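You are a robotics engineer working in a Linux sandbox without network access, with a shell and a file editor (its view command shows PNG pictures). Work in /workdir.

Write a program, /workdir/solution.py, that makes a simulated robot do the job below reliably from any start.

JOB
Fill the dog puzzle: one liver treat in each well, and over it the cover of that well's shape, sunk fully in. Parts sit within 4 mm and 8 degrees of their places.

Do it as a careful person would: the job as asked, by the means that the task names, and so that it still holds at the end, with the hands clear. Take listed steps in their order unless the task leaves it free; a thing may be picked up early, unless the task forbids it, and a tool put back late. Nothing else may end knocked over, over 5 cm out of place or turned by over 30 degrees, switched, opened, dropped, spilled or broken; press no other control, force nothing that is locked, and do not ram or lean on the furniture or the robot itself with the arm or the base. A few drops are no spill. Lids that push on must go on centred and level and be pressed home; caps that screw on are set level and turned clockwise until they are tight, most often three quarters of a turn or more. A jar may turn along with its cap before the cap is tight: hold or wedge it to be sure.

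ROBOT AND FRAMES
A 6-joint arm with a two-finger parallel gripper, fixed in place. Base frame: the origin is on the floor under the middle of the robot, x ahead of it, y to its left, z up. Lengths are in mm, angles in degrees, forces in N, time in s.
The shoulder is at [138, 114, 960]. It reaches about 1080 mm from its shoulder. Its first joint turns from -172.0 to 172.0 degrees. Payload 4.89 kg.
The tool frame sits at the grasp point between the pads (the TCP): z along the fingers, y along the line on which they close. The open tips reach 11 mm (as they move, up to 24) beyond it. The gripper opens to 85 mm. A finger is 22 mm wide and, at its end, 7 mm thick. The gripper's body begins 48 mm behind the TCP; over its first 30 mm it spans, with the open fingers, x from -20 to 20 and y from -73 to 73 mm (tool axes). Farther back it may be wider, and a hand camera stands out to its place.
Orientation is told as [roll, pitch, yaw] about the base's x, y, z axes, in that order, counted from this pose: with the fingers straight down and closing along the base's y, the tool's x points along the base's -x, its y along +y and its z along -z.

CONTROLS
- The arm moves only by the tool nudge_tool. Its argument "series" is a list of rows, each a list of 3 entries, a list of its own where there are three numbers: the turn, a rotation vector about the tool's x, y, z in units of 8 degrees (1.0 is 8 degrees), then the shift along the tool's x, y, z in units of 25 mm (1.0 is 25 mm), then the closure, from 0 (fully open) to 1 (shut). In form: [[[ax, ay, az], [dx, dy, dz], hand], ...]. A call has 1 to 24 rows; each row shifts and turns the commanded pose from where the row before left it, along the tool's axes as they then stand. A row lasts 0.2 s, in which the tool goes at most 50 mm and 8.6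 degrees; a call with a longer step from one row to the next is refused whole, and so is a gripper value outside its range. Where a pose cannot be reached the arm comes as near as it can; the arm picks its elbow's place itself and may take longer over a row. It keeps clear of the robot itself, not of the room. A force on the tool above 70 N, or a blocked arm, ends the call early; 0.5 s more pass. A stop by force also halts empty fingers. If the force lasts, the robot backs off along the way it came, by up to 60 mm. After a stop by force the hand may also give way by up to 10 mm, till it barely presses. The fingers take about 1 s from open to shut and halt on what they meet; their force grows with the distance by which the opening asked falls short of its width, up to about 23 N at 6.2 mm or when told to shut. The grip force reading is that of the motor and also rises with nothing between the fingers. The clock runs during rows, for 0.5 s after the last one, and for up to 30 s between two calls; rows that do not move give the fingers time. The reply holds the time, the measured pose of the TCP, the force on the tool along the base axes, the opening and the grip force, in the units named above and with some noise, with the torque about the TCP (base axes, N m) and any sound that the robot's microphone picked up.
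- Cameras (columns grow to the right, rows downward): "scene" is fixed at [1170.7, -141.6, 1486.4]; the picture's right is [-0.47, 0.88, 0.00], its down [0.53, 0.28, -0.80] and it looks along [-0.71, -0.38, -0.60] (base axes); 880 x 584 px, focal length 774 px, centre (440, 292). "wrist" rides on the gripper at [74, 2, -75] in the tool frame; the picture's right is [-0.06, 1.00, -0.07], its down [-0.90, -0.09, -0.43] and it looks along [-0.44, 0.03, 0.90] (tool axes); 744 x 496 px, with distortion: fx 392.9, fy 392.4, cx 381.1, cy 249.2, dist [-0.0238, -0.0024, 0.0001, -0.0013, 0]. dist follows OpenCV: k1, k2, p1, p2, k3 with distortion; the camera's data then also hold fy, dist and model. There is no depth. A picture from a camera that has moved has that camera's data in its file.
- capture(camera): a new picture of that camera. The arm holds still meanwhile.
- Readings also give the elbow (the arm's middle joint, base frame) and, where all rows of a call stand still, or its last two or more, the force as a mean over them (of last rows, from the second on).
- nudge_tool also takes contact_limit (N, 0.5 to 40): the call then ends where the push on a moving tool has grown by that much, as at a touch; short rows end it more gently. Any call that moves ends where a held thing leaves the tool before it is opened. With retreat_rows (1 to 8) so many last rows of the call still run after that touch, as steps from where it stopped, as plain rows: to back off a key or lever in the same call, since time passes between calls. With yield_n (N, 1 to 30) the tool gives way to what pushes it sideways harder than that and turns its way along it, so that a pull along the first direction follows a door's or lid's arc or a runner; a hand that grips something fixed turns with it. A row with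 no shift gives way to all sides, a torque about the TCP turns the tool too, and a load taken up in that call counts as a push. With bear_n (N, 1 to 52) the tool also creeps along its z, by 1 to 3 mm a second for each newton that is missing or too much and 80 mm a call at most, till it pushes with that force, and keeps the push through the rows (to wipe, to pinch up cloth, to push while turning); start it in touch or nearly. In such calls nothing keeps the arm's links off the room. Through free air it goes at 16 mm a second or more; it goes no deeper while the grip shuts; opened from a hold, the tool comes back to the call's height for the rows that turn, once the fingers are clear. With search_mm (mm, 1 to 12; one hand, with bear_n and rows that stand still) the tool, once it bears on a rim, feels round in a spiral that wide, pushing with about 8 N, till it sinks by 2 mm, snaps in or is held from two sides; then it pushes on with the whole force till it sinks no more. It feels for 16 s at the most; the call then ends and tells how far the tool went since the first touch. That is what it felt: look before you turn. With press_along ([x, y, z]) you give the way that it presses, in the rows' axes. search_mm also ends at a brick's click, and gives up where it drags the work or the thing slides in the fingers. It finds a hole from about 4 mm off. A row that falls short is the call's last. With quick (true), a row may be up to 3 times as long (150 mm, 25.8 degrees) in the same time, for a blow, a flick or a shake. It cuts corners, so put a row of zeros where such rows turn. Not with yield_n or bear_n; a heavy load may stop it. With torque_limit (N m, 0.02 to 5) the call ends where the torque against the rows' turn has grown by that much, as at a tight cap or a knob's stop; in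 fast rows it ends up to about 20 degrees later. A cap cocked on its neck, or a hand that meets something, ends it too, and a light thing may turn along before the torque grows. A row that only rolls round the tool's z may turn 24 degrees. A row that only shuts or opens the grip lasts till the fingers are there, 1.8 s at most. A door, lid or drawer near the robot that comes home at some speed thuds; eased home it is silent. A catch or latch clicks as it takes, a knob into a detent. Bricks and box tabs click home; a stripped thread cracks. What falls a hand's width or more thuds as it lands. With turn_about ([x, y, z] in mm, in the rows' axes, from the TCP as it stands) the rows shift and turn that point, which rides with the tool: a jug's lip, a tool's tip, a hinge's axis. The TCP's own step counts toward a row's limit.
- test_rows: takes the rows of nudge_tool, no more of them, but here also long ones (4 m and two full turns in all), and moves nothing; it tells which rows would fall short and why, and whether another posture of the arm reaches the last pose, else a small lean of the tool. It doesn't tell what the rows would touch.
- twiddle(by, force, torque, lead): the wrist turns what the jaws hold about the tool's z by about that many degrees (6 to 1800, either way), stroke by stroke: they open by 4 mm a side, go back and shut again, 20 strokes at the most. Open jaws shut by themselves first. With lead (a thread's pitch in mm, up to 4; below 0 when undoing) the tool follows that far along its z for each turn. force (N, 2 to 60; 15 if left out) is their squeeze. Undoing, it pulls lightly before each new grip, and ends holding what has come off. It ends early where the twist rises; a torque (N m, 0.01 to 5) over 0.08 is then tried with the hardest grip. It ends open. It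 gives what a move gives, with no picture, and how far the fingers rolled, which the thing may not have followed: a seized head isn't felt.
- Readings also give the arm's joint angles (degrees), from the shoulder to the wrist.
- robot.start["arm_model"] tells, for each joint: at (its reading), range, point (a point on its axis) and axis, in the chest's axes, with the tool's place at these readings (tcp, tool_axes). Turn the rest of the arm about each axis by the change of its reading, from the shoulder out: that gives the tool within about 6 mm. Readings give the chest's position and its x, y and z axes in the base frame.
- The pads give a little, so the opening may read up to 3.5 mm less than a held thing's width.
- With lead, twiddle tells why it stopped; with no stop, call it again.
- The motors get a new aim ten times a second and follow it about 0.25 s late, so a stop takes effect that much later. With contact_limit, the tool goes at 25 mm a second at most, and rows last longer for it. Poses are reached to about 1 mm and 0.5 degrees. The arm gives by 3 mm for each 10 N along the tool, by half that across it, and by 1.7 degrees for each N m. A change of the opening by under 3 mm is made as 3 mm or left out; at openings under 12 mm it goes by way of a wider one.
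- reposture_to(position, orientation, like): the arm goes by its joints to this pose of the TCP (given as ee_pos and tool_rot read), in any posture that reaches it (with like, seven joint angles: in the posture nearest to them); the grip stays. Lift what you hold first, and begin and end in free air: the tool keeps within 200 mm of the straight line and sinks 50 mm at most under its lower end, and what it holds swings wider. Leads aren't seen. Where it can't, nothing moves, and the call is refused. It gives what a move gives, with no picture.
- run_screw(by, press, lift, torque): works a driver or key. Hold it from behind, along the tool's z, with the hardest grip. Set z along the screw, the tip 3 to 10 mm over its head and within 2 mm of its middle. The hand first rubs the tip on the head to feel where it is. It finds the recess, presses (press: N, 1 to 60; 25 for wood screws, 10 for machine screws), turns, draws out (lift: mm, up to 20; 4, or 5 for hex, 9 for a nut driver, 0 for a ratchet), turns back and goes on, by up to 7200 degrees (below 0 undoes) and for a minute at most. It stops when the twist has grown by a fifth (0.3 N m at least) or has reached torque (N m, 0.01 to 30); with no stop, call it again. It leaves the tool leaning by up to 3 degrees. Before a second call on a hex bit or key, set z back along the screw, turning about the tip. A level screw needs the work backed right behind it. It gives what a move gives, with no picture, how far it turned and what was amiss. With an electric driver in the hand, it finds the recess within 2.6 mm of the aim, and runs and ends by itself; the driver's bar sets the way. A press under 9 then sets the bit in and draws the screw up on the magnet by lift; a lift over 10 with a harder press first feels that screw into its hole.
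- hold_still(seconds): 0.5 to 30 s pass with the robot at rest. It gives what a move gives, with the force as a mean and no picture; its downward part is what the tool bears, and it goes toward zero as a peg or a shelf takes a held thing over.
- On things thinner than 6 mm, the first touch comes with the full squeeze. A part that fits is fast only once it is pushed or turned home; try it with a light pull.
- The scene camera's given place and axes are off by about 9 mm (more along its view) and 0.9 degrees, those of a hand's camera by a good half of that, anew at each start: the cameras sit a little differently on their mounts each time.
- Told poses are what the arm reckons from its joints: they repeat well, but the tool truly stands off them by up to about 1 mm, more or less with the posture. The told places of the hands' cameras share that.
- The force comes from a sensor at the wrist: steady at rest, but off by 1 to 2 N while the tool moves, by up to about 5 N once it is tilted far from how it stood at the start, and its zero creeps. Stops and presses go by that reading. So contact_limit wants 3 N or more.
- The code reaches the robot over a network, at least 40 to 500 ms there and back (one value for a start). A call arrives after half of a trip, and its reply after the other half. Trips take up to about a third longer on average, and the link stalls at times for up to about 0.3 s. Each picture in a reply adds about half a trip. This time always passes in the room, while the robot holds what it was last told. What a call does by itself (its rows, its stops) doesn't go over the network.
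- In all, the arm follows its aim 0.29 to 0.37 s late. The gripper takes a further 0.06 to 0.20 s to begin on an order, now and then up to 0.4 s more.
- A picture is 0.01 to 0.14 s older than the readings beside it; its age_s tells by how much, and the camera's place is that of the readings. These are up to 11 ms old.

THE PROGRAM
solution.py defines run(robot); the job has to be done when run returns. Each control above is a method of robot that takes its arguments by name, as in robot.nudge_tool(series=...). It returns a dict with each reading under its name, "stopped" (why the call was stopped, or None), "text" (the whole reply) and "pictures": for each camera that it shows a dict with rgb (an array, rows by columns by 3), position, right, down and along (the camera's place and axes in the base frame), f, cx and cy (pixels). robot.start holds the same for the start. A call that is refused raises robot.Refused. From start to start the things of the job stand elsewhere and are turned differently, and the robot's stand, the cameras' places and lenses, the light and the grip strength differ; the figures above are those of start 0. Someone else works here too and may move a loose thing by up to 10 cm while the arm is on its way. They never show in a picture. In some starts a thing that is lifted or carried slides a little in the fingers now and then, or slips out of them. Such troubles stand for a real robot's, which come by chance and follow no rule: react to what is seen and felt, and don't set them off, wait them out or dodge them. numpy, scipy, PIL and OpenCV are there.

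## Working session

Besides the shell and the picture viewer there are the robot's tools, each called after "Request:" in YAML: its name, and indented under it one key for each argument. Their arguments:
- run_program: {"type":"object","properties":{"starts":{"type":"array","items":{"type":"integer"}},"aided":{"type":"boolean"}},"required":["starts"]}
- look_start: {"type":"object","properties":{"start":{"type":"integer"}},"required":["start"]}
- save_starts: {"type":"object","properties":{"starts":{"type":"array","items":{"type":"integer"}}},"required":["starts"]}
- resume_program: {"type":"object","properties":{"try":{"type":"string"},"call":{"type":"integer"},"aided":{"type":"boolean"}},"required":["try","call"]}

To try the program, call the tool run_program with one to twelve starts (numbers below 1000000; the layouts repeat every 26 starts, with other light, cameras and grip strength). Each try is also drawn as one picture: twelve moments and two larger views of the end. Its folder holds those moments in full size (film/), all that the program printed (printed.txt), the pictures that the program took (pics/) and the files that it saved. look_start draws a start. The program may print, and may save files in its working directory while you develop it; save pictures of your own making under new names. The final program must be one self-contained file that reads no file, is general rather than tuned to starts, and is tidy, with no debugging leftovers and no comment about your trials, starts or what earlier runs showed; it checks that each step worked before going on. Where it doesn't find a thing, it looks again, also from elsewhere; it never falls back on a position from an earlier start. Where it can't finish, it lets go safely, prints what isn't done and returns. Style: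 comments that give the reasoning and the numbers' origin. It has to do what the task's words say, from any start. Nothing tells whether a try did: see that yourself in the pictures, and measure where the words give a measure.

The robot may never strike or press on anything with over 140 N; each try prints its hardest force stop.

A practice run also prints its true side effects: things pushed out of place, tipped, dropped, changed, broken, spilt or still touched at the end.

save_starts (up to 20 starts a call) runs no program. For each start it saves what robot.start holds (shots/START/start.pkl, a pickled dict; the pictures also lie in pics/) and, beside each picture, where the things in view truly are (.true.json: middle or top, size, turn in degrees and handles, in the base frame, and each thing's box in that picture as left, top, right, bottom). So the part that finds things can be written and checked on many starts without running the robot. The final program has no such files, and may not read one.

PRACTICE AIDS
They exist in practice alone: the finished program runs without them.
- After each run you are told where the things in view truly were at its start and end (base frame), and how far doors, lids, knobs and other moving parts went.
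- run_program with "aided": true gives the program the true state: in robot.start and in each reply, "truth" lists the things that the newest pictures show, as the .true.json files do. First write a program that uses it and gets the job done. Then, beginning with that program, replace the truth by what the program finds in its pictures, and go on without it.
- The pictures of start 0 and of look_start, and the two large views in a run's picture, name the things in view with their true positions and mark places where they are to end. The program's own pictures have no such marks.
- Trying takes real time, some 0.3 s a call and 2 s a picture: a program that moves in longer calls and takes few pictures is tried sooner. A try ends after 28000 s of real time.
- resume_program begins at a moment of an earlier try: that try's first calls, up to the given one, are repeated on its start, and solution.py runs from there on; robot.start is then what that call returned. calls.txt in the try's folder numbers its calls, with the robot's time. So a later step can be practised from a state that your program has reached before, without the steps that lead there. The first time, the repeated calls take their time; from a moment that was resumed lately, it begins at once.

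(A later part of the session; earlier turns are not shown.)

Request:
run_program:
  starts: [2028,2030,2031,2033,2037,2040]
  aided: true

```text
start 2028: the program ran to its end; ended at 787 s after 339 calls; force stops 0; side effects: puzzle treat2 broken; picture: runs/037_start2028/film.png
truly, at the start (base frame, mm): dog puzzle middle [459.0, -620.0, 791.0], turned -176.0 degrees; liver treat middle [733.0, -516.0, 770.0], turned 49.0 degrees; liver treat middle [402.0, -485.0, 782.0], turned -93.0 degrees; liver treat middle [659.0, -642.0, 782.0], turned -118.0 degrees; liver treat middle [506.0, -432.0, 770.0], turned -144.0 degrees; liver treat middle [210.0, -562.0, 770.0], turned -70.0 degrees; liver treat middle [381.0, -510.0, 782.0], turned -36.0 degrees; bone cover middle [279.0, -395.0, 777.0], turned 47.0 degrees; heart cover middle [643.0, -405.0, 777.0], turned 94.0 degrees; house cover middle [462.0, -753.0, 777.0], turned -176.0 degrees; square cover middle [695.0, -730.0, 785.0], turned 96.0 degrees; round cover middle [247.0, -631.0, 790.0], turned -27.0 degrees; hexagon cover middle [727.0, -447.0, 777.0], turned 24.0 degrees; orange half middle [59.0, -599.0, 787.0], turned -108.0 degrees; cup of rice middle [-124.0, -622.0, 787.0], turned -112.0 degrees; orange half middle [73.0, -663.0, 787.0], turned -108.0 degrees
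truly, at the end (base frame, mm): dog puzzle middle [459.0, -620.0, 791.0], turned -176.0 degrees; bone cover middle [541.0, -655.0, 816.0], turned 4.0 degrees; heart cover middle [462.0, -656.0, 816.0], turned -177.0 degrees; house cover middle [382.0, -668.0, 816.0], turned -176.0 degrees; square cover middle [537.0, -574.0, 816.0], turned 93.0 degrees; round cover middle [456.0, -579.0, 816.0], turned -3.0 degrees; hexagon cover middle [376.0, -585.0, 816.0], turned 3.0 degrees; orange half middle [59.0, -599.0, 787.0], turned -108.0 degrees; cup of rice middle [-124.0, -622.0, 787.0], turned -112.0 degrees; orange half middle [73.0, -663.0, 787.0], turned -108.0 degrees; orange half middle [121.0, -619.0, 787.0], turned -108.0 degrees; fruit plate middle [85.0, -627.0, 771.0], turned -108.0 degrees; cream jug middle [-211.0, -790.0, 834.0], turned 110.0 degrees; walnut middle [-277.0, -616.0, 785.0], turned 90.0 degrees; nut bowl middle [-302.0, -616.0, 783.0], turned -120.0 degrees; walnut middle [-314.0, -595.0, 785.0], turned -150.0 degrees
truly, parts that move: wire bail turns from 0 (shut) to 115 (open) degrees: 0 at the start, 0 to 0 on the way, 0 at the end
Setback: stopped in row 2: the held thing left the tool.
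Setback: the well can't be reached with this grip.
Done: each well holds a treat and is closed by its cover.

start 2030: the program ran to its end; ended at 590 s after 283 calls; force stops 0; side effects: none; picture: runs/037_start2030/film.png
truly, at the start (base frame, mm): dog puzzle middle [564.0, -558.0, 782.0], turned -179.0 degrees; liver treat middle [632.0, -402.0, 774.0], turned 27.0 degrees; liver treat middle [775.0, -528.0, 774.0], turned -24.0 degrees; liver treat middle [445.0, -437.0, 774.0], turned -48.0 degrees; liver treat middle [502.0, -421.0, 774.0], turned 4.0 degrees; liver treat middle [551.0, -454.0, 774.0], turned 44.0 degrees; liver treat middle [586.0, -403.0, 774.0], turned -23.0 degrees; bone cover middle [269.0, -475.0, 774.0], turned 43.0 degrees; heart cover middle [817.0, -455.0, 768.0], turned -47.0 degrees; house cover middle [398.0, -691.0, 780.0], turned -151.0 degrees; square cover middle [841.0, -590.0, 768.0], turned -102.0 degrees; round cover middle [300.0, -612.0, 774.0], turned -39.0 degrees; hexagon cover middle [704.0, -316.0, 768.0], turned -26.0 degrees
truly, at the end (base frame, mm): dog puzzle middle [564.0, -559.0, 782.0], turned -179.0 degrees; bone cover middle [636.0, -592.0, 804.0], turned 1.0 degrees; heart cover middle [564.0, -591.0, 804.0], turned -179.0 degrees; house cover middle [495.0, -599.0, 804.0], turned -179.0 degrees; square cover middle [634.0, -522.0, 804.0], turned -87.0 degrees; round cover middle [562.0, -523.0, 804.0], turned -3.0 degrees; hexagon cover middle [493.0, -525.0, 804.0], turned -59.0 degrees
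truly, parts that move: wire bail turns from 0 (shut) to 115 (open) degrees: 0 at the start, 0 to 0 on the way, 0 at the end
Setback: the fingers missed the treat.
Done: each well holds a treat and is closed by its cover.

start 2031: the program ran to its end; ended at 493 s after 256 calls; force stops 0; side effects: none; picture: runs/037_start2031/film.png
truly, at the start (base frame, mm): dog puzzle middle [594.0, -575.0, 788.0], turned -160.0 degrees; liver treat middle [796.0, -467.0, 779.0], turned 153.0 degrees; liver treat middle [525.0, -416.0, 767.0], turned 71.0 degrees; liver treat middle [484.0, -485.0, 779.0], turned -164.0 degrees; liver treat middle [560.0, -462.0, 779.0], turned -111.0 degrees; liver treat middle [613.0, -397.0, 767.0], turned 129.0 degrees; liver treat middle [418.0, -434.0, 767.0], turned -6.0 degrees; bone cover middle [288.0, -494.0, 782.0], turned -99.0 degrees; heart cover middle [715.0, -331.0, 774.0], turned -88.0 degrees; house cover middle [381.0, -669.0, 786.0], turned -112.0 degrees; square cover middle [384.0, -561.0, 786.0], turned -55.0 degrees; round cover middle [824.0, -604.0, 786.0], turned 122.0 degrees; hexagon cover middle [758.0, -425.0, 786.0], turned -79.0 degrees
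truly, at the end (base frame, mm): dog puzzle middle [594.0, -575.0, 788.0], turned -160.0 degrees; bone cover middle [677.0, -586.0, 812.0], turned 19.0 degrees; heart cover middle [607.0, -608.0, 812.0], turned -161.0 degrees; house cover middle [538.0, -638.0, 812.0], turned -160.0 degrees; square cover middle [653.0, -515.0, 812.0], turned -71.0 degrees; round cover middle [582.0, -540.0, 812.0], turned 111.0 degrees; hexagon cover middle [511.0, -565.0, 812.0], turned -100.0 degrees
truly, parts that move: wire bail turns from 0 (shut) to 115 (open) degrees: 0 at the start, 0 to 0 on the way, 0 at the end
Setback: the hexagon is not where it seemed to be.
Done: each well holds a treat and is closed by its cover.

start 2033: the program ran to its end; ended at 596 s after 316 calls; force stops 0; side effects: none; picture: runs/037_start2033/film.png
truly, at the start (base frame, mm): dog puzzle middle [328.0, -823.0, 786.0], turned 167.0 degrees; liver treat middle [462.0, -691.0, 766.0], turned 101.0 degrees; liver treat middle [346.0, -671.0, 766.0], turned 7.0 degrees; liver treat middle [387.0, -722.0, 778.0], turned -111.0 degrees; liver treat middle [234.0, -686.0, 778.0], turned 134.0 degrees; liver treat middle [205.0, -741.0, 778.0], turned -138.0 degrees; liver treat middle [256.0, -635.0, 766.0], turned -59.0 degrees; bone cover middle [137.0, -661.0, 785.0], turned -21.0 degrees; heart cover middle [88.0, -750.0, 785.0], turned -102.0 degrees; house cover middle [75.0, -898.0, 780.0], turned -53.0 degrees; square cover middle [527.0, -940.0, 785.0], turned -28.0 degrees; round cover middle [566.0, -787.0, 785.0], turned 71.0 degrees; hexagon cover middle [594.0, -697.0, 772.0], turned 91.0 degrees; orange half middle [-88.0, -771.0, 784.0], turned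 -147.0 degrees; orange half middle [-59.0, -712.0, 784.0], turned -147.0 degrees; orange half middle [-23.0, -767.0, 784.0], turned -146.0 degrees
truly, at the end (base frame, mm): dog puzzle middle [329.0, -824.0, 786.0], turned 166.0 degrees; bone cover middle [389.0, -873.0, 808.0], turned -14.0 degrees; heart cover middle [322.0, -855.0, 808.0], turned 166.0 degrees; house cover middle [253.0, -844.0, 808.0], turned 167.0 degrees; square cover middle [406.0, -807.0, 808.0], turned -14.0 degrees; round cover middle [338.0, -790.0, 808.0], turned 55.0 degrees; hexagon cover middle [269.0, -773.0, 808.0], turned 49.0 degrees; orange half middle [-88.0, -771.0, 784.0], turned -147.0 degrees; orange half middle [-59.0, -712.0, 784.0], turned -147.0 degrees; orange half middle [-23.0, -767.0, 784.0], turned -146.0 degrees; fruit plate middle [-56.0, -750.0, 768.0], turned -147.0 degrees; cup of rice middle [-278.0, -801.0, 784.0], turned -86.0 degrees; juice glass middle [-91.0, -1061.0, 815.0], turned 169.0 degrees; citrus press lever middle [-112.0, -1177.0, 1084.0], turned to 100.0 degrees (shut -6.0, open 100.0); cream jug middle [-391.0, -952.0, 831.0], turned 92.0 degrees; citrus press middle [-91.0, -1062.0, 862.0], turned 169.0 degrees
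truly, parts that move: wire bail turns from 0 (shut) to 115 (open) degrees: 0 at the start, 0 to 0 on the way, 0 at the end; citrus press lever turns from -6 (shut) to 100 (open) degrees: 100 at the start, 100 to 100 on the way, 100 at the end
Setback: the fingers missed the treat.
Setback: the well can't be reached with this grip.
Done: each well holds a treat and is closed by its cover.

start 2037: the program ran to its end; ended at 537 s after 248 calls; force stops 0; side effects: none; picture: runs/037_start2037/film.png
truly, at the start (base frame, mm): dog puzzle middle [602.0, -616.0, 796.0], turned 174.0 degrees; liver treat middle [811.0, -537.0, 788.0], turned -180.0 degrees; liver treat middle [852.0, -639.0, 788.0], turned 71.0 degrees; liver treat middle [344.0, -582.0, 776.0], turned -46.0 degrees; liver treat middle [339.0, -629.0, 776.0], turned 120.0 degrees; liver treat middle [386.0, -637.0, 788.0], turned 169.0 degrees; liver treat middle [516.0, -467.0, 788.0], turned -142.0 degrees; bone cover middle [425.0, -417.0, 782.0], turned 154.0 degrees; heart cover middle [893.0, -527.0, 782.0], turned -53.0 degrees; house cover middle [418.0, -698.0, 795.0], turned -125.0 degrees; square cover middle [441.0, -572.0, 795.0], turned -141.0 degrees; round cover middle [844.0, -705.0, 795.0], turned 141.0 degrees; hexagon cover middle [732.0, -422.0, 782.0], turned -151.0 degrees
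truly, at the end (base frame, mm): dog puzzle middle [602.0, -616.0, 796.0], turned 174.0 degrees; bone cover middle [668.0, -658.0, 818.0], turned 174.0 degrees; heart cover middle [598.0, -650.0, 818.0], turned 174.0 degrees; house cover middle [528.0, -647.0, 818.0], turned 174.0 degrees; square cover middle [676.0, -588.0, 818.0], turned -96.0 degrees; round cover middle [605.0, -582.0, 818.0], turned 134.0 degrees; hexagon cover middle [535.0, -575.0, 818.0], turned 174.0 degrees
truly, parts that move: wire bail turns from 0 (shut) to 115 (open) degrees: 0 at the start, 0 to 0 on the way, 0 at the end
Done: each well holds a treat and is closed by its cover.

start 2040: the program ran to its end; ended at 716 s after 305 calls; force stops 0; side effects: none; picture: runs/037_start2040/film.png
truly, at the start (base frame, mm): dog puzzle middle [465.0, -685.0, 796.0], turned 173.0 degrees; liver treat middle [731.0, -553.0, 776.0], turned -150.0 degrees; liver treat middle [477.0, -521.0, 776.0], turned -174.0 degrees; liver treat middle [479.0, -587.0, 788.0], turned 96.0 degrees; liver treat middle [433.0, -572.0, 788.0], turned -177.0 degrees; liver treat middle [417.0, -513.0, 776.0], turned -106.0 degrees; liver treat middle [337.0, -513.0, 776.0], turned -55.0 degrees; bone cover middle [243.0, -502.0, 790.0], turned -107.0 degrees; heart cover middle [738.0, -679.0, 782.0], turned -154.0 degrees; house cover middle [322.0, -824.0, 782.0], turned -68.0 degrees; square cover middle [698.0, -792.0, 795.0], turned 95.0 degrees; round cover middle [276.0, -626.0, 795.0], turned 86.0 degrees; hexagon cover middle [663.0, -522.0, 782.0], turned -150.0 degrees; orange half middle [24.0, -653.0, 794.0], turned -84.0 degrees; cup of rice middle [-135.0, -677.0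, 794.0], turned -107.0 degrees; orange half middle [90.0, -646.0, 794.0], turned -84.0 degrees
truly, at the end (base frame, mm): dog puzzle middle [465.0, -685.0, 796.0], turned 173.0 degrees; bone cover middle [533.0, -729.0, 819.0], turned -7.0 degrees; heart cover middle [462.0, -718.0, 819.0], turned 172.0 degrees; house cover middle [390.0, -714.0, 819.0], turned 173.0 degrees; square cover middle [541.0, -659.0, 819.0], turned 84.0 degrees; round cover middle [471.0, -649.0, 819.0], turned 106.0 degrees; hexagon cover middle [399.0, -640.0, 819.0], turned 174.0 degrees; orange half middle [24.0, -653.0, 794.0], turned -84.0 degrees; cup of rice middle [-135.0, -677.0, 794.0], turned -107.0 degrees; orange half middle [90.0, -646.0, 794.0], turned -84.0 degrees; fruit plate middle [59.0, -669.0, 778.0], turned -84.0 degrees; orange half middle [63.0, -707.0, 794.0], turned -84.0 degrees; walnut middle [-259.0, -674.0, 792.0], turned 91.0 degrees
Setback: stopped in row 5: the held thing left the tool.
Setback: stopped in row 8: the held thing left the tool.
Done: each well holds a treat and is closed by its cover.
```

```bash
cd /workdir && ls runs | tail -15 && cat dev/s.sh && grep -nE "shut|STOP|held|part|SETBACK|result|open|drop" runs/037_start2028/log.txt | cut -c1-220
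```

```text
034_start1024
034_start1025
034_start1026
035_start1019
035_start1021
035_start1023
036_start1017
036_start1022
036_start1023
037_start2028
037_start2030
037_start2031
037_start2033
037_start2037
037_start2040
#!/bin/sh
# short digest of runs
for r in "$@"; do echo "== $r"; grep -hE "^ *[0-9]+ c[0-9]+ p[0-9]+ (FALL|pressed|SETBACK|odd|END|CRASH|refind|grip ([6-9][0-9]|1[0-9][0-9])\.)" /workdir/runs/$r/log.txt | sed 's/^ *[0-9]* //; s/SETBACK/!/; s/\(\.[0-9]\)0 /\1 /g' | cut -c1-90; echo drops $(grep -hE " (drop|result) " /workdir/runs/$r/log.txt | awk '$4=="drop"{printf "%s:",$7} $4=="result"{printf "%s,%s ",$(NF-1),$NF}'); echo sinks $(grep -h " sink " /workdir/runs/$r/log.txt | awk '{printf "%s ",$7}'); done
17: 104 c43 p20 part treat 0.73 0.73 0.96 <402.2 -485.0 773.5 y-3.0 t0.0> TRUE [-0.20 -0.00 -0.10] dy0 t0
18: 107 c45 p21 part treat 0.69 0.66 1.00 <402.2 -485.0 773.5 y-3.2 t0.0> TRUE [-0.20 0.00 -0.10] dy0 t0
21: 115 c47 p21 shut 2.34 0.10 [0.40 0.20 0.50]
22: 117 c48 p21 shut -0.36 3.40 [0.50 -0.20 0.70]
24: 126 c52 p22 held 0.84 [-0.43 0.00 -0.13] [0.00 0.07 0.00] TRUE [-0.20 -0.30 0.10] dy-0 t14 13.88 16.80
27: 129 c54 p23 held 0.86 [-0.20 -0.00 0.10] [-0.00 0.03 -0.00] TRUE [-0.10 0.00 0.50] dy-0 t0 0.13 16.80
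29: 134 c55 p23 drop <-0.6 -0.6 9.4 y-0.3 t0.2>
30: 135 c56 p23 open 2.04 0.10
33: 140 c60 p25 result TRUE [0.50 0.60 -0.50] dy-2 t0
34: 148 c63 p26 part treat 0.75 0.75 1.00 <659.0 -642.0 773.6 y62.0 t0.0> TRUE [-0.00 0.00 -0.20] dy0 t0
35: 153 c65 p27 part treat 0.78 0.82 1.00 <659.0 -641.9 773.7 y61.7 t0.0> TRUE [-0.00 -0.10 -0.30] dy0 t0
39: 163 c68 p27 shut 2.84 0.10 [-0.30 -0.40 1.10]
40: 164 c69 p27 shut -1.46 25.10 [-0.50 -0.30 1.50]
41: 165 c70 p27 STOP stopped in row 2: the held thing left the tool; the commanded pose is now the measured one [657.30 -640.90 818.20] 15.70
42: 165 c70 p27 SETBACK stopped in row 2: the held thing left the tool 15.70
55: 226 c98 p39 part treat 0.70 0.70 1.00 <380.5 -510.1 773.3 y54.2 t0.0> TRUE [0.50 0.10 0.10] dy-0 t0
56: 235 c101 p40 part treat 0.71 0.76 0.98 <380.9 -510.1 773.8 y54.5 t0.0> TRUE [0.10 0.10 -0.30] dy-1 t0
60: 243 c104 p40 shut 2.34 0.10 [0.40 0.20 0.80]
61: 244 c105 p40 shut -0.36 3.00 [0.20 0.20 1.00]
63: 252 c108 p41 held 0.91 [-0.12 -0.00 0.11] [-0.00 -0.09 0.00] TRUE [0.30 -0.20 0.40] dy1 t26 26.07 16.80
66: 255 c110 p42 held 0.70 [0.08 -0.00 0.17] [-0.00 -0.08 0.00] TRUE [0.10 -0.40 0.10] dy-1 t0 0.27 16.80
68: 259 c111 p42 drop <0.4 -0.6 11.7 y89.9 t0.3>
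69: 260 c112 p42 open 2.34 0.10
72: 266 c116 p44 result TRUE [-0.40 0.60 -0.20] dy1 t0
73: 272 c119 p45 part treat 0.71 0.71 0.84 <209.7 -562.3 761.5 y20.0 t0.0> TRUE [0.30 0.30 -0.00] dy0 t90
74: 275 c121 p46 part treat 0.69 0.68 0.99 <209.7 -562.3 761.7 y109.5 t0.0> TRUE [0.30 0.30 -0.30] dy0 t90
75: 281 c123 p47 part treat 0.66 0.59 0.95 <209.8 -562.3 761.9 y-160.0 t0.0> TRUE [0.20 0.30 -0.40] dy0 t90
79: 289 c126 p47 shut 2.34 0.00 [0.00 -0.10 1.40]
80: 291 c127 p47 shut -0.36 3.80 [0.40 -0.30 1.80]
82: 298 c130 p48 held 0.89 [-0.24 -0.00 -0.04] [-0.00 -0.02 0.00] TRUE [-0.60 -0.50 0.30] dy-2 t85 15.33 16.80
85: 301 c132 p49 held 0.66 [0.06 -0.00 0.14] [-0.00 -0.06 0.00] TRUE [-0.00 -0.10 -0.10] dy-0 t90 0.12 16.80
87: 306 c133 p49 drop <-0.1 0.0 8.3 y-179.8 t0.1>
88: 307 c134 p49 open 2.34 0.10
91: 312 c138 p51 result TRUE [0.30 0.70 -0.40] dy0 t90
92: 319 c141 p52 part treat 0.71 0.71 0.99 <506.2 -431.4 761.4 y35.9 t0.0> TRUE [-0.20 -0.60 0.00] dy0 t90
93: 321 c143 p53 part treat 0.67 0.66 0.99 <505.9 -431.6 761.6 y36.8 t0.0> TRUE [0.10 -0.40 -0.20] dy-1 t90
96: 328 c145 p53 shut 2.34 0.10 [-0.10 -0.30 1.00]
97: 330 c146 p53 shut -0.36 4.00 [0.00 -0.50 1.20]
99: 335 c149 p54 held 0.82 [-0.17 -0.00 0.07] [-0.00 0.02 -0.00] TRUE [0.30 -0.60 -0.10] dy-1 t80 10.02 16.80
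102: 338 c151 p55 held 0.90 [-0.14 0.01 0.14] [0.00 0.02 0.00] TRUE [-0.70 -0.30 -0.40] dy-9 t90 0.18 16.80
104: 342 c152 p55 drop <0.4 0.2 8.2 y-90.2 t0.2>
105: 344 c153 p55 open 2.04 0.00
108: 348 c157 p57 result TRUE [0.40 -0.50 -0.30] dy-9 t90
109: 362 c160 p58 part treat 0.58 0.58 0.78 <732.9 -516.3 761.5 y47.7 t0.0> TRUE [0.10 0.30 -0.10] dy1 t0
110: 373 c162 p59 part treat 0.60 0.63 0.84 <732.8 -516.2 761.7 y47.5 t0.0> TRUE [0.20 0.20 -0.30] dy2 t0
113: 387 c164 p59 shut 2.04 0.20 [-0.30 -1.20 1.70]
114: 389 c165 p59 shut -0.36 3.90 [-0.40 -0.80 1.70]
116: 394 c168 p60 held 0.81 [-0.35 0.01 0.04] [0.00 0.19 0.00] TRUE [-0.50 0.40 -0.00] dy-0 t30 30.33 16.80
119: 397 c170 p61 held 0.89 [-0.29 -0.00 0.21] [-0.00 0.30 -0.00] TRUE [-0.10 0.40 0.20] dy1 t0 0.80 16.80
121: 401 c171 p61 drop <0.0 -0.2 11.8 y179.9 t0.1>
122: 402 c172 p61 open 2.04 0.00
125: 407 c176 p63 result TRUE [0.40 0.60 -0.40] dy-4 t0
127: 422 c181 p65 part treat 0.52 0.58 0.98 <659.8 -640.4 773.9 y62.1 t0.0> TRUE [-0.80 -1.60 -0.50] dy-1 t0
128: 433 c184 p66 part treat 0.53 0.55 0.99 <659.7 -640.3 774.0 y151.8 t0.0> TRUE [-0.70 -1.70 -0.60] dy-1 t0
131: 442 c186 p66 shut 2.04 0.10 [-0.30 -0.50 1.00]
132: 444 c187 p66 shut -1.96 0.00 [-0.20 -0.60 0.90]
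133: 445 c188 p66 shut 2.04 0.00 [-0.30 -0.60 1.20]
134: 446 c189 p66 shut -1.96 0.10 [-0.20 -0.40 0.70]
135: 447 c190 p66 shut 2.04 0.10 [0.00 -0.60 1.00]
136: 449 c191 p66 shut -2.76 0.10 [-0.10 -0.80 1.10]
137: 450 c192 p66 shut 2.04 0.10 [-0.20 -0.80 1.10]
138: 451 c193 p66 shut -3.56 3.50 [-0.30 -0.70 0.90]
140: 456 c196 p67 held 0.62 [-0.28 -0.00 -0.04] [-0.00 0.08 0.00] TRUE [-0.50 0.30 -0.80] dy0 t12 12.15 13.60
143: 458 c198 p68 held 0.59 [-0.02 -0.00 0.14] [-0.00 0.04 0.00] TRUE [-1.10 0.50 0.10] dy0 t0 0.08 13.60
145: 462 c199 p68 drop <-0.2 -0.2 9.9 y-0.0 t0.2>
146: 463 c200 p68 open 1.24 0.10
149: 468 c204 p70 result TRUE [-0.10 -0.80 -0.20] dy0 t0
151: 481 c209 p72 part house 0.52 0.70 0.96 <461.5 -749.4 762.8 y-176.0 t0.8> TRUE [0.00 -0.10 -1.90] dy0 t0
152: 497 c211 p73 part house 0.45 0.33 0.96 <461.4 -749.6 762.3 y-176.1 t1.2> TRUE [0.10 0.00 -1.40] dy0 t0
155: 506 c213 p73 shut -0.36 38.50 [-0.20 -0.50 1.30]
157: 510 c216 p74 held 0.61 [0.20 0.00 0.19] [0.10 2.08 0.38] TRUE [-0.30 -0.90 -0.10] dy1 t1 2.27 16.80
160: 513 c218 p75 held 0.68 [0.19 0.01 0.41] [0.23 1.37 -0.20] TRUE [0.20 -0.80 0.10] dy1 t1 3.33 16.80
163: 518 c220 p75 open 8.44 0.10
165: 524 c224 p77 part heart 0.80 0.80 0.70 <641.8 -405.6 763.1 y94.2 t1.1> TRUE [-0.60 0.20 -2.20] dy-0 t0
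166: 527 c226 p78 part heart 0.74 0.70 0.71 <641.7 -405.6 762.4 y94.1 t0.8> TRUE [-0.70 0.20 -1.50] dy-0 t0
167: 532 c228 p79 part heart 0.72 0.72 0.73 <641.6 -405.6 762.2 y94.0 t0.7> TRUE [-0.80 0.40 -1.30] dy-0 t0
170: 540 c230 p79 shut -0.36 38.70 [-0.10 0.00 0.80]
172: 546 c233 p80 held 0.66 [-0.85 -0.05 0.69] [0.00 -0.79 -0.25] TRUE [-0.10 0.20 -0.30] dy-0 t9 10.65 16.80
175: 549 c235 p81 held 0.64 [-0.14 -0.00 0.12] [-0.03 -0.39 0.41] TRUE [-0.20 0.30 -0.20] dy1 t1 1.13 16.80
178: 555 c237 p81 open 8.44 0.00
182: 572 c246 p85 part bone 0.77 0.77 0.88 <279.7 -395.4 762.9 y47.0 t0.2> TRUE [-0.70 0.40 -2.00] dy0 t0
183: 575 c248 p86 part bone 0.71 0.66 0.86 <279.6 -395.4 762.8 y47.1 t0.3> TRUE [-0.60 0.50 -1.90] dy-0 t0
184: 577 c250 p87 part bone 0.69 0.65 0.87 <279.7 -395.4 762.7 y47.0 t0.1> TRUE [-0.70 0.40 -1.80] dy0 t0
187: 585 c252 p87 shut -0.36 38.90 [0.10 -0.70 1.90]
189: 591 c255 p88 held 0.64 [-0.63 0.31 1.29] [-0.01 -0.73 0.45] TRUE [-0.70 -0.30 -0.40] dy-0 t0 0.59 16.80
192: 593 c257 p89 held 0.55 [-0.09 -0.12 0.11] [-0.06 -0.08 0.02] TRUE [-0.80 -0.80 -0.20] dy-0 t0 0.65 16.80
195: 599 c259 p89 open 8.44 0.00
197: 606 c263 p91 part hexagon 0.66 0.66 0.98 <727.0 -447.2 763.5 y23.5 t0.3> TRUE [0.10 0.20 -2.60] dy1 t0
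198: 609 c265 p92 part hexagon 0.64 0.63 0.95 <727.1 -447.2 763.1 y23.4 t0.5> TRUE [0.00 0.20 -2.20] dy1 t0
201: 618 c267 p92 shut -0.36 38.50 [0.10 -0.80 1.80]
203: 623 c270 p93 held 0.65 [-0.05 0.04 1.59] [-0.03 1.99 0.16] TRUE [-1.00 -0.10 -0.30] dy-0 t19 20.21 16.80
206: 626 c272 p94 held 0.63 [0.14 -0.01 0.03] [-0.06 0.55 -0.23] TRUE [-1.10 -0.40 -0.80] dy-1 t1 2.48 16.80
209: 632 c274 p94 open 8.14 0.00
211: 640 c278 p96 part round 0.59 0.59 0.95 <247.3 -631.7 773.4 y6.5 t1.8> TRUE [-0.40 0.20 0.50] dy0 t0
212: 645 c280 p97 part round 0.62 0.64 0.94 <247.3 -631.2 773.7 y11.8 t0.7> TRUE [-0.30 0.40 0.20] dy0 t0
215: 654 c282 p97 shut -0.36 38.80 [-0.30 -1.00 1.70]
217: 658 c285 p98 held 0.66 [-0.70 -0.14 0.72] [-0.03 -0.23 0.51] TRUE [-0.00 0.50 -0.00] dy0 t11 11.84 16.80
220: 661 c287 p99 held 0.73 [-0.82 0.10 0.56] [-0.06 -0.59 1.28] TRUE [0.30 1.10 0.60] dy0 t1 0.72 16.80
223: 666 c289 p99 open 8.44 0.00
226: 678 c295 p102 part square 0.44 0.57 0.98 <695.0 -724.1 771.1 y6.5 t24.8> TRUE [-0.60 -0.20 -0.70] dy0 t26
228: 691 c298 p103 part square 0.49 0.63 0.98 <695.1 -724.0 771.1 y6.5 t24.9> TRUE [-0.70 -0.20 -0.70] dy0 t26
231: 699 c300 p103 shut -0.36 38.70 [-1.40 -1.20 2.80]
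233: 701 c301 p103 SETBACK the well can't be reached with this grip 16.80
235: 710 c304 p103 open 8.44 0.20
236: 720 c308 p104 part square 0.65 0.65 0.98 <649.2 -581.7 773.4 y78.2 t0.9> TRUE [-1.00 -0.40 0.50] dy-0 t0
237: 723 c310 p105 part square 0.66 0.77 0.99 <648.5 -581.1 774.8 y78.3 t0.8> TRUE [-0.50 -0.70 -0.90] dy-0 t0
240: 730 c312 p105 shut -0.36 38.60 [-0.10 -0.10 1.30]
242: 734 c315 p106 held 0.73 [-1.74 -0.20 1.94] [0.05 -0.05 0.36] TRUE [0.60 1.20 0.50] dy-0 t1 0.12 16.80
245: 736 c317 p107 held 0.75 [-0.26 0.12 0.55] [0.02 0.22 -0.37] TRUE [-0.10 1.50 1.50] dy-1 t1 0.33 16.80
250: 747 c322 p108 held 0.75 [0.64 -0.10 -0.34] [0.03 2.76 1.28] TRUE [0.00 1.20 1.00] dy1 t3 2.75 16.80
253: 749 c324 p109 held 0.75 [0.03 0.07 0.39] [-0.01 1.06 -0.38] TRUE [0.00 1.20 1.70] dy-0 t3 4.05 16.80
256: 755 c326 p109 open 8.44 0.00
```

```bash
cd /workdir && wc -l src/* && cat src/70_job.py
```

```text
   58 src/00_head.py
  174 src/10_shapes.py
  296 src/20_vision.py
  148 src/30_bench.py
  243 src/40_find.py
  182 src/50_arm.py
  277 src/60_plan.py
  490 src/70_job.py
   36 src/90_debug.py
 1904 total


# ----------------------------------------------------------------------------------------------
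# The job.
# ----------------------------------------------------------------------------------------------
TABLE_HEIGHT = 760.0    # of a usual table: only a level on which to flatten the first pictures
SQUEEZES = (1.4, 2.2, 3.0, 4.5)     # mm under a treat's width; each gives 2 to 4.5 N
SUNK = 3.5              # mm; after a touch the hand backs off by up to 2.5, and the rim is at 7.8
TRIES = 14              # for each part


class Job:
    def __init__(self, robot):
        self.robot, self.arm = robot, Arm(robot)
        self.home = self.arm.pose
        self.mount = Mount(self.home, robot.start["pictures"]["wrist"])
        self.bench = Bench(self.arm.kinematics.base)
        self.plan = Planner(self.arm, self.bench)
        self.calibrated = False
        self.first_views = []       # those of the calibration, kept till the first survey
        self.surveyed = False       # cleared whenever something is not where it was thought to be
        self.held = None            # the part in the fingers, posed in the tool frame
        self.width = None           # its width between the pads
        self.origin = None          # the tool's pose when it took that part

    # ---- Moving and looking

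    def rise(self, at_least=0.0):
        """Straight up, and then also inward if the reach asks for it."""
        start = self.arm.aim
        top = self.plan.above(shifted(start, at_least * UP), self.arm.opening, self.held)
        height = top[2, 3] - start[2, 3]
        if height > 4:
            straight = min(LIFT / height, 0.7)
            self.arm.glide(lambda share: between(shifted(start, share * height * UP),
                                                 shifted(top, (share - 1) * height * UP),
                                                 max(0, share - straight) / (1 - straight)))

    def travel(self, goal):
        self.rise()
        if self.bench.trespass(*self.plan.body(goal, self.arm.opening)) > 15: note("out", self.bench.trespass(*self.plan.body(goal, self.arm.opening)), goal)  #D
        self.arm.glide(self.plan.route(goal, self.held))

    def look(self):
        view = View(self.robot.capture(camera="wrist")["pictures"]["wrist"], self.mount,
                    self.arm.opening)
        if self.held:
            self.follow_held(view)
            view.blank(apply(view.tool, self.held.skin))
        return view

    def look_at(self, target, distance, radius, sight=-UP, **turned):
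        """A picture that shows the target and about radius mm round it."""
        goal = self.plan.viewpoint(self.mount, target, distance, radius, sight, self.held, **turned)
        if goal is None:
            raise Setback("there is nowhere to look from")
        self.travel(goal)
        return self.look()

    def sight(self, left, outward):
        """A line of sight that slants by these slopes, as seen from the robot."""
        away = self.arm.kinematics.outward(self.bench.tray)
        return left * np.cross(UP, away) + outward * away - UP

    # ---- Finding the tray

    def tray_leads(self):
        """Where the tray may be: by the scene camera, and failing that all along the reach."""
        level = TABLE_HEIGHT + BOARD + TRAY_HEIGHT
        scene = View(self.robot.capture(camera="scene")["pictures"]["scene"])
        middle = toward(apply(scene.camera, 1000 * UP)[None], scene.camera[:3, 3], level)[0]
        base = self.arm.kinematics.base * [1, 1, 0] + level * UP
        ahead = 750 * unit(middle - base)
        return ([T[:3, 3] for _, T, _ in spot_tray(scene, middle, 600, 2)]
                + [base + turn(pan * UP) @ ahead for pan in (0, 25, -25, 50, -50)])

    def find_tray(self):
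        """Find and measure the tray, which also serves to calibrate the hand camera."""
        bench = self.bench
        self.mount.true = self.mount.told
        for lead in self.tray_leads():
            bench.tray = pose(lead)
            view = self.look_at(lead, 440, 170, roll=0)
            for _, T, scale in spot_tray(view, lead, 250, 1):
                bench.tray, bench.scale = calibrate([view], T, scale, (8, 6, 4, 3, 2))
            note("spot", agreement([view], tray_edges, bench.tray, bench.scale), bench.tray, self.arm.pose)  #D
            if agreement([view], tray_edges, bench.tray, bench.scale) > FOUND:
                break
            self.mount.true = self.mount.told
        else:
            raise Setback("the puzzle was not found")
        bench.claim_tray()
        views = [view] + [self.look_at(bench.tray[:3, 3], 280, 100, self.sight(*slant), roll=roll)
                          for roll, slant in ((-75, (0.35, 0)), (-150, (0, 0)), (0, (0, 0.45)),
                                              (75, (-0.35, 0)), (150, (0, -0.1)))]
        T = align_mount(views, bench.tray, bench.scale)
        bench.tray, bench.scale = calibrate(views, T, bench.scale, (10, 8, 6, 4, 3, 2, 2, 2))
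        note("tray", bench.tray, bench.scale, [agreement([v], tray_edges, bench.tray, bench.scale) for v in views], inverse(self.mount.told) @ self.mount.true)  #D
        if min(agreement([view], tray_edges, bench.tray, bench.scale) for view in views) < FOUND:
            raise Setback("the views of the puzzle don't agree")
        keep("cal", mount=vars(self.mount).copy(), tray=bench.tray, scale=bench.scale)  #D
        margin = apply(bench.tray, (TRAY.points - 8 * TRAY.normals) * bench.scale)
        bench.wood = np.median([view.colour_at(margin) for view in views], axis=0)
        self.calibrated, self.first_views = True, views

    def follow_tray(self, views):
        """Refit the tray, so that the arm's small errors at this place drop out."""
        bench = self.bench
        T = refine(views, bench.tray_edges, bench.tray, bench.scale, LEVEL)
        newest = refine(views[-1:], bench.tray_edges, T, bench.scale, LEVEL)
        note("track", agreement(views[-1:], bench.tray_edges, newest, bench.scale, least=0.05), inverse(bench.tray) @ T, gap(T, newest))  #D
        if (agreement(views[-1:], bench.tray_edges, newest, bench.scale, least=0.05) > FOUND
                and gap(T, newest)[0] < 3):
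            bench.tray = T
            return
        self.surveyed = False
        views = [self.look_at(bench.tray[:3, 3], 420, 170, self.sight(left, 0))
                 for left in (0.2, -0.2)]
        guesses = [bench.on_tray(x, y) @ yawed(yaw)
                   for x, y, yaw in product((-75, 0, 75), (-75, 0, 75), range(-45, 46, 3))]
        fits = [refine(views, bench.tray_edges, T, bench.scale, LEVEL, reaches=(8, 6, 4, 3, 2, 1))
                for T in slide(views, bench.tray_edges, guesses, bench.scale, 42, keep=4, step=3.5)]
        match, T = max(((agreement(views, bench.tray_edges, T, bench.scale), T) for T in fits),
                       key=lambda fit: fit[0])
        note("refind", match, inverse(bench.tray) @ T)  #D
        if match > FOUND:
            bench.tray = T
            bench.claim_tray()
        raise Setback("the puzzle is not where it was")

    # ---- Finding the parts

    def survey(self, wide):
        """Take stock of the loose parts round the tray, and if asked also farther out."""
        bench = self.bench
        self.arm.grip(WIDE)         # out of the middle of the picture
        spots = [(-210, 110), (-210, -120), (0, -160), (210, -120), (210, 110), (0, 100)]
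        views = [self.look_at(bench.on_tray(x, y, TRAY_HEIGHT)[:3, 3], 360, 150) for x, y in spots]
        first_views, self.first_views = self.first_views, []
        self.follow_tray(views)
        if first_views:     # the tray now shows all over the picture: that settles the lens's roll
            bench.tray, bench.scale = calibrate(first_views + views, bench.tray, bench.scale,
                                                (6, 4, 3, 2, 2))
            keep("cal", mount=vars(self.mount).copy(), tray=bench.tray, scale=bench.scale)  #D
        bench.board = find_board(views, bench) or bench.board
        if wide:
            views += [self.look_at(bench.on_tray(x, y, TRAY_HEIGHT)[:3, 3], 360, 150)
                      for x, y in ring(8)[:, :2] * [400, 290]]
        bench.loose = [part for part in find_parts(views, bench)
                       if part.kind != TREAT or not bench.well_of(part)]
        if self.origin is None:     # where a part falls to later on, there need not be room
            for part in bench.loose:
                if part.match > SURE:
                    bench.claim_part(part)
        note("survey", wide, bench.board, *[(p.kind[:3], p.match, truth(p.kind, p.pose, p.scale)[5:]) for p in bench.loose])  #D
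        keep("survey", count=len(views), tray=bench.tray, board=bench.board, covered=set(bench.covered))  #D
        self.surveyed = True

    def look_into(self, well, like=None):
        """Look straight into a well, and note whether it holds a treat."""
        bench = self.bench
        view = self.look_at(bench.on_tray(*WELLS[well])[:3, 3], 185, 33, like=like)
        self.follow_tray([view])
        bench.filled.discard(well)
        if treat_contrast(view, bench.seat(TREAT, well)) > TREAT_SHOWS:
            bench.filled.add(well)
        note("pit", well, treat_contrast(view, bench.seat(TREAT, well)), truth(TREAT, bench.seat(TREAT, well).pose, bench.scale))  #D
        keep("pit", well=well, tray=bench.tray, filled=well in bench.filled)  #D
        return view

    def examine(self, part, views):
        """The part's pose by close-up pictures; one more is taken if they leave a doubt."""
        bench, kind = self.bench, part.kind
        eye, point = views[-1].camera[:3, 3], part.middle
        usual = stances(kind, eye, point, bench) + [part.pose]
        fit = locate(kind, views, usual, bench)
        doubtful = (fit.match < (SURE if len(views) < 3 else FOUND)
                    or (len(views) == 1 and self.plan.failures_at(part)))
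        if doubtful and tint_of(views[-1:], part, bench) > TINTED:
            views.append(self.look_at(point, 200, 50, self.sight(0.45 * (-1) ** len(views), 0.2)))
            fit = locate(kind, views, usual, bench, radius=15)
            fallen = odd_stances(kind, eye, point, bench)
            odd = locate(kind, views, fallen, bench, radius=18, step=2)
            note("odd", fit.match, odd.match, odd.pose)  #D
            fit = odd if bench.credit(odd) > bench.credit(fit) + 0.04 else fit
        newest = agreement(views[-1:], edges_of(kind), fit.pose, fit.scale)
        note("part", kind, fit.match, newest, tint_of(views[-1:], fit, bench), fit.pose, truth(kind, fit.pose, fit.scale))  #D
        keep("part", kind=kind, count=len(views), pose=fit.pose, before=part.pose)  #D
        # A faint outline will do where the colour is right and a grip in vain can do no harm.
        tint = tint_of(views[-1:], fit, bench)
        least = MAYBE + 0.04 if tint > 0.7 and bench.trespass(fit.middle) < 30 else FOUND
        if min(fit.match, newest + 0.08) < least or tint < TINTED:
            self.surveyed &= part.match < SURE
            raise Setback(f"the {kind} is not where it seemed to be")
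        return fit

    def follow_held(self, view):
        """See how the part sits in the fingers. A treat that has slid is better taken anew."""
        before, fit = self.held, locate_held(view, self.held)
        note("held", fit.match, fit.middle - before.middle, turn_of(fit.pose[:3, :3] @ before.pose[:3, :3].T), truth(fit.kind, view.tool @ fit.pose, fit.scale), angle((view.tool @ fit.pose)[:3, 2], UP), self.arm.opening)  #D
        keep("held", kind=fit.kind, before=before.pose, after=fit.pose)  #D
        slid = np.linalg.norm(fit.middle - before.middle)
        if fit.kind == TREAT and (fit.match < FOUND or slid > 2.2):
            raise Setback("the treat has slid in the fingers")
        # A pale cover fades against the tray; then what was seen before counts for more.
        if fit.match > min(SURE, max(0.85 * before.match, MAYBE + 0.05)):
            self.held = fit

    # ---- Taking and leaving

    def choose(self, kind):
        """The likeliest such part; of the treats first any on the tray, last the hemmed-in."""
        bench = self.bench
        if not (self.surveyed and any(part.kind == kind for part in bench.loose)):
            self.survey(wide=self.surveyed)
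            treats = sum(part.kind == TREAT and part.match > SURE for part in bench.loose)
            if kind == TREAT and treats + len(bench.filled) < len(WELLS):
                for well in WELLS:      # one may have fallen into a pit
                    if well not in bench.filled:
                        self.look_into(well)

        def merit(part):
            belief = part.match - 0.002 * bench.trespass(part.middle)
            if kind != TREAT:
                return belief
            room = bench.fixed_distance(part.middle + 24 * ring(12)).min() > 0
            bonus = (part.match > SURE) * (0.2 + 0.2 * room + 0.5 * bench.over_tray(part.middle))
            return belief + bonus - 0.4 * self.plan.failures_at(part)

        return max((part for part in bench.loose if part.kind == kind), key=merit, default=None)

    def pick(self, part, well):
        """Look at the part from close by and lift it. If it can't be got at, it is returned."""
        bench, arm, plan = self.bench, self.arm, self.plan
        self.rise()
        if abs(arm.opening - GRIP * bench.scale - SPARE) > 3:
            arm.grip(GRIP * bench.scale + SPARE)
        bench.loose.remove(part)
        grip = plan.grasp(part, well)
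        views = [self.look_at(part.middle, 190, 45, like=grip and part.pose @ grip.tool)]
        while True:
            part = self.examine(part, views)
            if len(views) > 1 and bench.well_of(part):
                (bench.filled if part.kind == TREAT else bench.covered).add(bench.well_of(part))
                raise Setback(f"the {part.kind} already lies in a well")
            grip = plan.grasp(part, well)
            if grip is None and len(views) == 1:
                views.append(self.look_at(part.middle, 200, 50, self.sight(0.45, 0.2)))
                continue
            if grip is None or len(views) > 6:
                plan.failed.append(pose(part.middle))
                bench.loose.append(part)
                return part
            goal = part.pose @ grip.tool
            top = plan.above(goal @ pose(-STANDOFF * UP), grip.span)
            if len(views) > 1 and np.less(gap(arm.aim, top), (25, 20)).all():
                break
            self.travel(top)
            views.append(self.look())
        note("grip", grip.cost, grip.width, goal, plan.kinematics.joints(goal), plan.risk(goal, grip.span + SPARE))  #D
        try:
            self.close_on(part, grip)
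        except Setback:
            plan.failed.append(goal)
            bench.loose.append(part)
            self.surveyed = False
            raise
        short = apply(inverse(arm.pose), goal[:3, 3]) * [1, 0, 1]       # along the pads
        self.held = Part(part.kind, shifted(grip.held, short), part.scale, match=0)
        self.width, self.origin = grip.width, goal
        self.rise()
        return None

    def make_room(self, part, well):
        """Set the part's nearest neighbour aside, if that may be in the fingers' way."""
        others = [other for other in self.bench.loose if other is not part and other.match > FOUND]
        other = min(others, key=lambda other: other.distance(part.skin).min(), default=None)
        if other and other.distance(part.skin).min() < 35:
            if self.pick(other, well if other.kind == TREAT else other.kind) is None:
                self.park()

    def close_on(self, part, grip):
        """The fingers come along their own length, so they pass only where they have room."""
        arm, goal = self.arm, part.pose @ grip.tool
        if abs(arm.opening - grip.span - SPARE) > 2:
            arm.grip(grip.span + SPARE)
        touched = arm.lower(goal, -LIFT * goal[:3, 2])
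        if touched and gap(arm.pose, goal)[0] > 2:
            raise Setback(f"the fingers met something above the {part.kind}")
        # The arm may stop a millimetre high, and the pads would then ride up a treat's edges.
        high = arm.pose[2, 3] - goal[2, 3]
        if part.kind == TREAT and high > 0.4 and not touched:
            note("high", high)  #D
            arm.follow([shifted(arm.aim, -high * UP)])
        note("at", arm.pose[:3, 3] - goal[:3, 3], turn_of(arm.pose[:3, :3] @ goal[:3, :3].T))  #D
        # A treat is squeezed by steps, to stay under the 7 N that dent food. As the fingers make
        # no step under 3 mm, they open a little in between.
        steps = [step for squeeze in SQUEEZES for step in (grip.span + 2.5, grip.width - squeeze)]
        for opening in steps if part.kind == TREAT else [0]:
            arm.grip(opening)
            note("shut", arm.opening - grip.width, arm.reading["gripper_force"], arm.reading["ft_force"])  #D
            if arm.reading["gripper_force"] > 2.8:
                break
        if not (arm.gripping and 0.7 * grip.width < arm.opening < 1.08 * grip.width):
            arm.grip(max(arm.opening, grip.span) + SPARE)
            raise Setback(f"the fingers missed the {part.kind}")

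    def let_go(self, spare):
        self.arm.grip(self.width + spare)
        note("open", self.arm.opening - self.width, self.arm.reading["gripper_force"])  #D
        if self.arm.opening < self.width + spare / 2:
            self.arm.grip(self.width + spare + 3)
        self.held = None
        self.rise(at_least=60)

    def park(self):
        """Set the held part down on a free spot of the board, or else where it came from."""
        arm, held = self.arm, self.held
        goal = self.plan.parking(held)
        goal = self.origin if goal is None else goal
        note("park", goal)  #D
        try:
            self.travel(self.plan.above(goal, arm.opening, held))
            # A cover is lowered till it touches; a treat is spared that push.
            arm.lower(shifted(goal, UP * (0.5 if held.kind == TREAT else -4)), LIFT * UP)
        except Setback:
            self.plan.failed.append(goal)
            raise
        part = Part(held.kind, arm.pose @ held.pose, held.scale)
        self.bench.loose.append(part)
        self.surveyed &= angle(part.pose[:3, 2], UP) < 20       # else it tips over to somewhere
        self.let_go(SPARE)

    # ---- Filling a well

    def hover(self, well):
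        """Bring the held part over the well; returns the tool's pose for letting it go."""
        cost, goal = self.plan.delivery(self.held, self.width, well)
        note("deliver", well, cost, goal)  #D
        if cost > REGRASP + 5:
            raise Setback("the well can't be reached with this grip")
        views = [self.look_into(well, like=goal)]
        if (well in self.bench.filled) == (self.held.kind == TREAT):
            self.surveyed = False
            raise Setback("the well is not as it was left")
        self.travel(self.plan.above(goal, self.arm.opening, self.held))
        self.follow_tray([self.look()] + views)
        goal = self.plan.delivery(self.held, self.width, well, near=goal)[1]
        if goal is None:
            raise Setback("the well can't be reached with this grip")
        return goal

    def drop_treat(self, well):
        bench, arm = self.bench, self.arm
        goal = self.hover(well)
        if arm.lower(goal, 16 * UP) and gap(arm.pose, goal)[0] > 2:
            if (arm.pose @ self.held.pose)[2, 3] > bench.on_tray(0, 0, RECESS + 1)[2, 3]:
                raise Setback("the treat met something above its pit")
        note("drop", inverse(bench.seat(TREAT, well).pose) @ arm.pose @ self.held.pose)  #D
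        self.let_go(RELEASE)
        self.look()  #D
        self.look_into(well, like=arm.aim)
        note("result", truth(TREAT, bench.seat(TREAT, well).pose, bench.scale))  #D
        keep("after", well=well, tray=bench.tray, kind=TREAT)  #D
        if well not in bench.filled:
            self.surveyed = False
            raise Setback("the treat is not in its pit")

    def sink_cover(self, well):
        """Lower the cover till it rests on the step, and bear on it if it catches. If it stays
        up, aim anew; the second time it is also rubbed round till it sinks."""
        bench, arm = self.bench, self.arm
        for aids in ([{}], [{}, {"search_mm": 3}]):
            goal = self.hover(well)
            arm.lower(shifted(goal, -5 * UP), 16 * UP, force=5)
            note("sink", inverse(bench.seat(well, well).pose) @ arm.pose @ self.held.pose, arm.reading["ft_force"])  #D
            # One that has slid in the fingers is home early; then only its sinking tells.
            sunk = max(goal[2, 3] + SUNK, arm.pose[2, 3] - 0.7 * RECESS)
            for aid in aids:
                if arm.pose[2, 3] > sunk:
                    arm.press(6, **aid)     # what the grip holds even if one edge takes it all
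                    note("pressed", aid, inverse(bench.seat(well, well).pose) @ arm.pose @ self.held.pose, arm.reading["ft_force"])  #D
            if arm.pose[2, 3] < sunk:
                break
        else:
            raise Setback("the cover caught on the rim")
        bench.covered.add(well)
        self.let_go(SPARE)
        keep("after", well=well, tray=bench.tray, kind=well)  #D
        self.check_covers([well], [self.look()])

    def check_covers(self, wells, views):
        """See that these covers are sunk in; where in doubt, by two close looks from the sides."""
        bench = self.bench

        def cover_in(well, views):
            seat = bench.seat(well, well).pose
            fit = locate(well, views, [seat, shifted(seat, RECESS * UP)], bench, radius=6,
                         edges=partial(sunk_edges, name=well))
            note("check", well, len(views), fit.match, tint_of(views, fit, bench), inverse(seat) @ fit.pose, truth(well, seat, bench.scale))  #D
            # An open well has much the same outline, so colour has a say too: the sum is under
            # 0.6 for bare wood, and over 0.75 even for the pale cover.
            return fit.match + tint_of(views, fit, bench) / 2 > 0.67 and bench.well_of(fit)

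        for well in wells:
            if not cover_in(well, views):
                middle = bench.on_tray(*WELLS[well])[:3, 3]
                close = [self.look_at(middle, 210, 60, self.sight(left, 0.1))
                         for left in (0.5, -0.5)]
                self.follow_tray(close)
                if not cover_in(well, close):
                    bench.covered.discard(well)
                    self.surveyed = False
                    raise Setback(f"the {well} cover is not sunk in")

    # ---- The whole

    def recover(self):
        """From any state to an empty hand above the work."""
        if self.held and not self.arm.gripping:
            self.held, self.surveyed = None, False
            self.rise(at_least=60)      # what fell may lie higher than anything did before
        self.rise()
        if self.held:
            self.park()

    def undone(self):
        """The open steps in the leaflet's order: all the treats, then the covers."""
        return ([(TREAT, well) for well in WELLS if well not in self.bench.filled]
                + [(well, well) for well in WELLS if well not in self.bench.covered])

    def step(self, kind, well):
        part = self.choose(kind)
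        if (kind, well) not in self.undone():
            return
        if part is None:
            raise Setback(f"no {kind} was found")
        stuck = self.pick(part, well)
        if stuck:
            self.make_room(stuck, well)
            raise Setback(f"the {kind} could not be got at")
        if kind == TREAT:
            self.drop_treat(well)
        else:
            self.sink_cover(well)

    def work(self):
        """Do the first open step, again and again; a last look decides whether all is done."""
        bench, tries = self.bench, Counter()
        while tries["puzzle"] < 4 and tries["last look"] < 4:
            steps = [(kind, well) for kind, well in self.undone()
                     if tries[kind, well] < TRIES and (kind == TREAT or well in bench.filled)]
            steps.sort(key=lambda step: tries[step] // (TRIES // 2))    # what is stubborn can wait
            step = "puzzle" if not self.calibrated else steps[0] if steps else "last look"
            tries[step] += 1
            try:
                if step == "puzzle":
                    self.find_tray()
                    continue
                self.recover()
                if steps:
                    self.step(*step)
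                    continue
                views = [self.look_at(bench.tray[:3, 3], 290, 110, self.sight(left, 0.1))
                         for left in (0.4, -0.4)]
                self.follow_tray(views)
                self.check_covers(sorted(bench.covered), views)
                return
            except Setback as setback:
                print(f"Setback: {setback}.")
                note("SETBACK", str(setback), self.arm.opening)  #D

    def withdraw(self):
        for _ in range(3):
            try:
                self.recover()
                self.travel(self.home)
                return
            except Setback as setback:
                print(f"Setback: {setback}.")


def run(robot):
    job = Job(robot)
    job.work()
    job.withdraw()
    for kind, well in job.undone():
        print(f"Not done: the {'treat' if kind == TREAT else 'cover'} of the {well} well.")
    if not job.undone():
        print("Done: each well holds a treat and is closed by its cover.")
```

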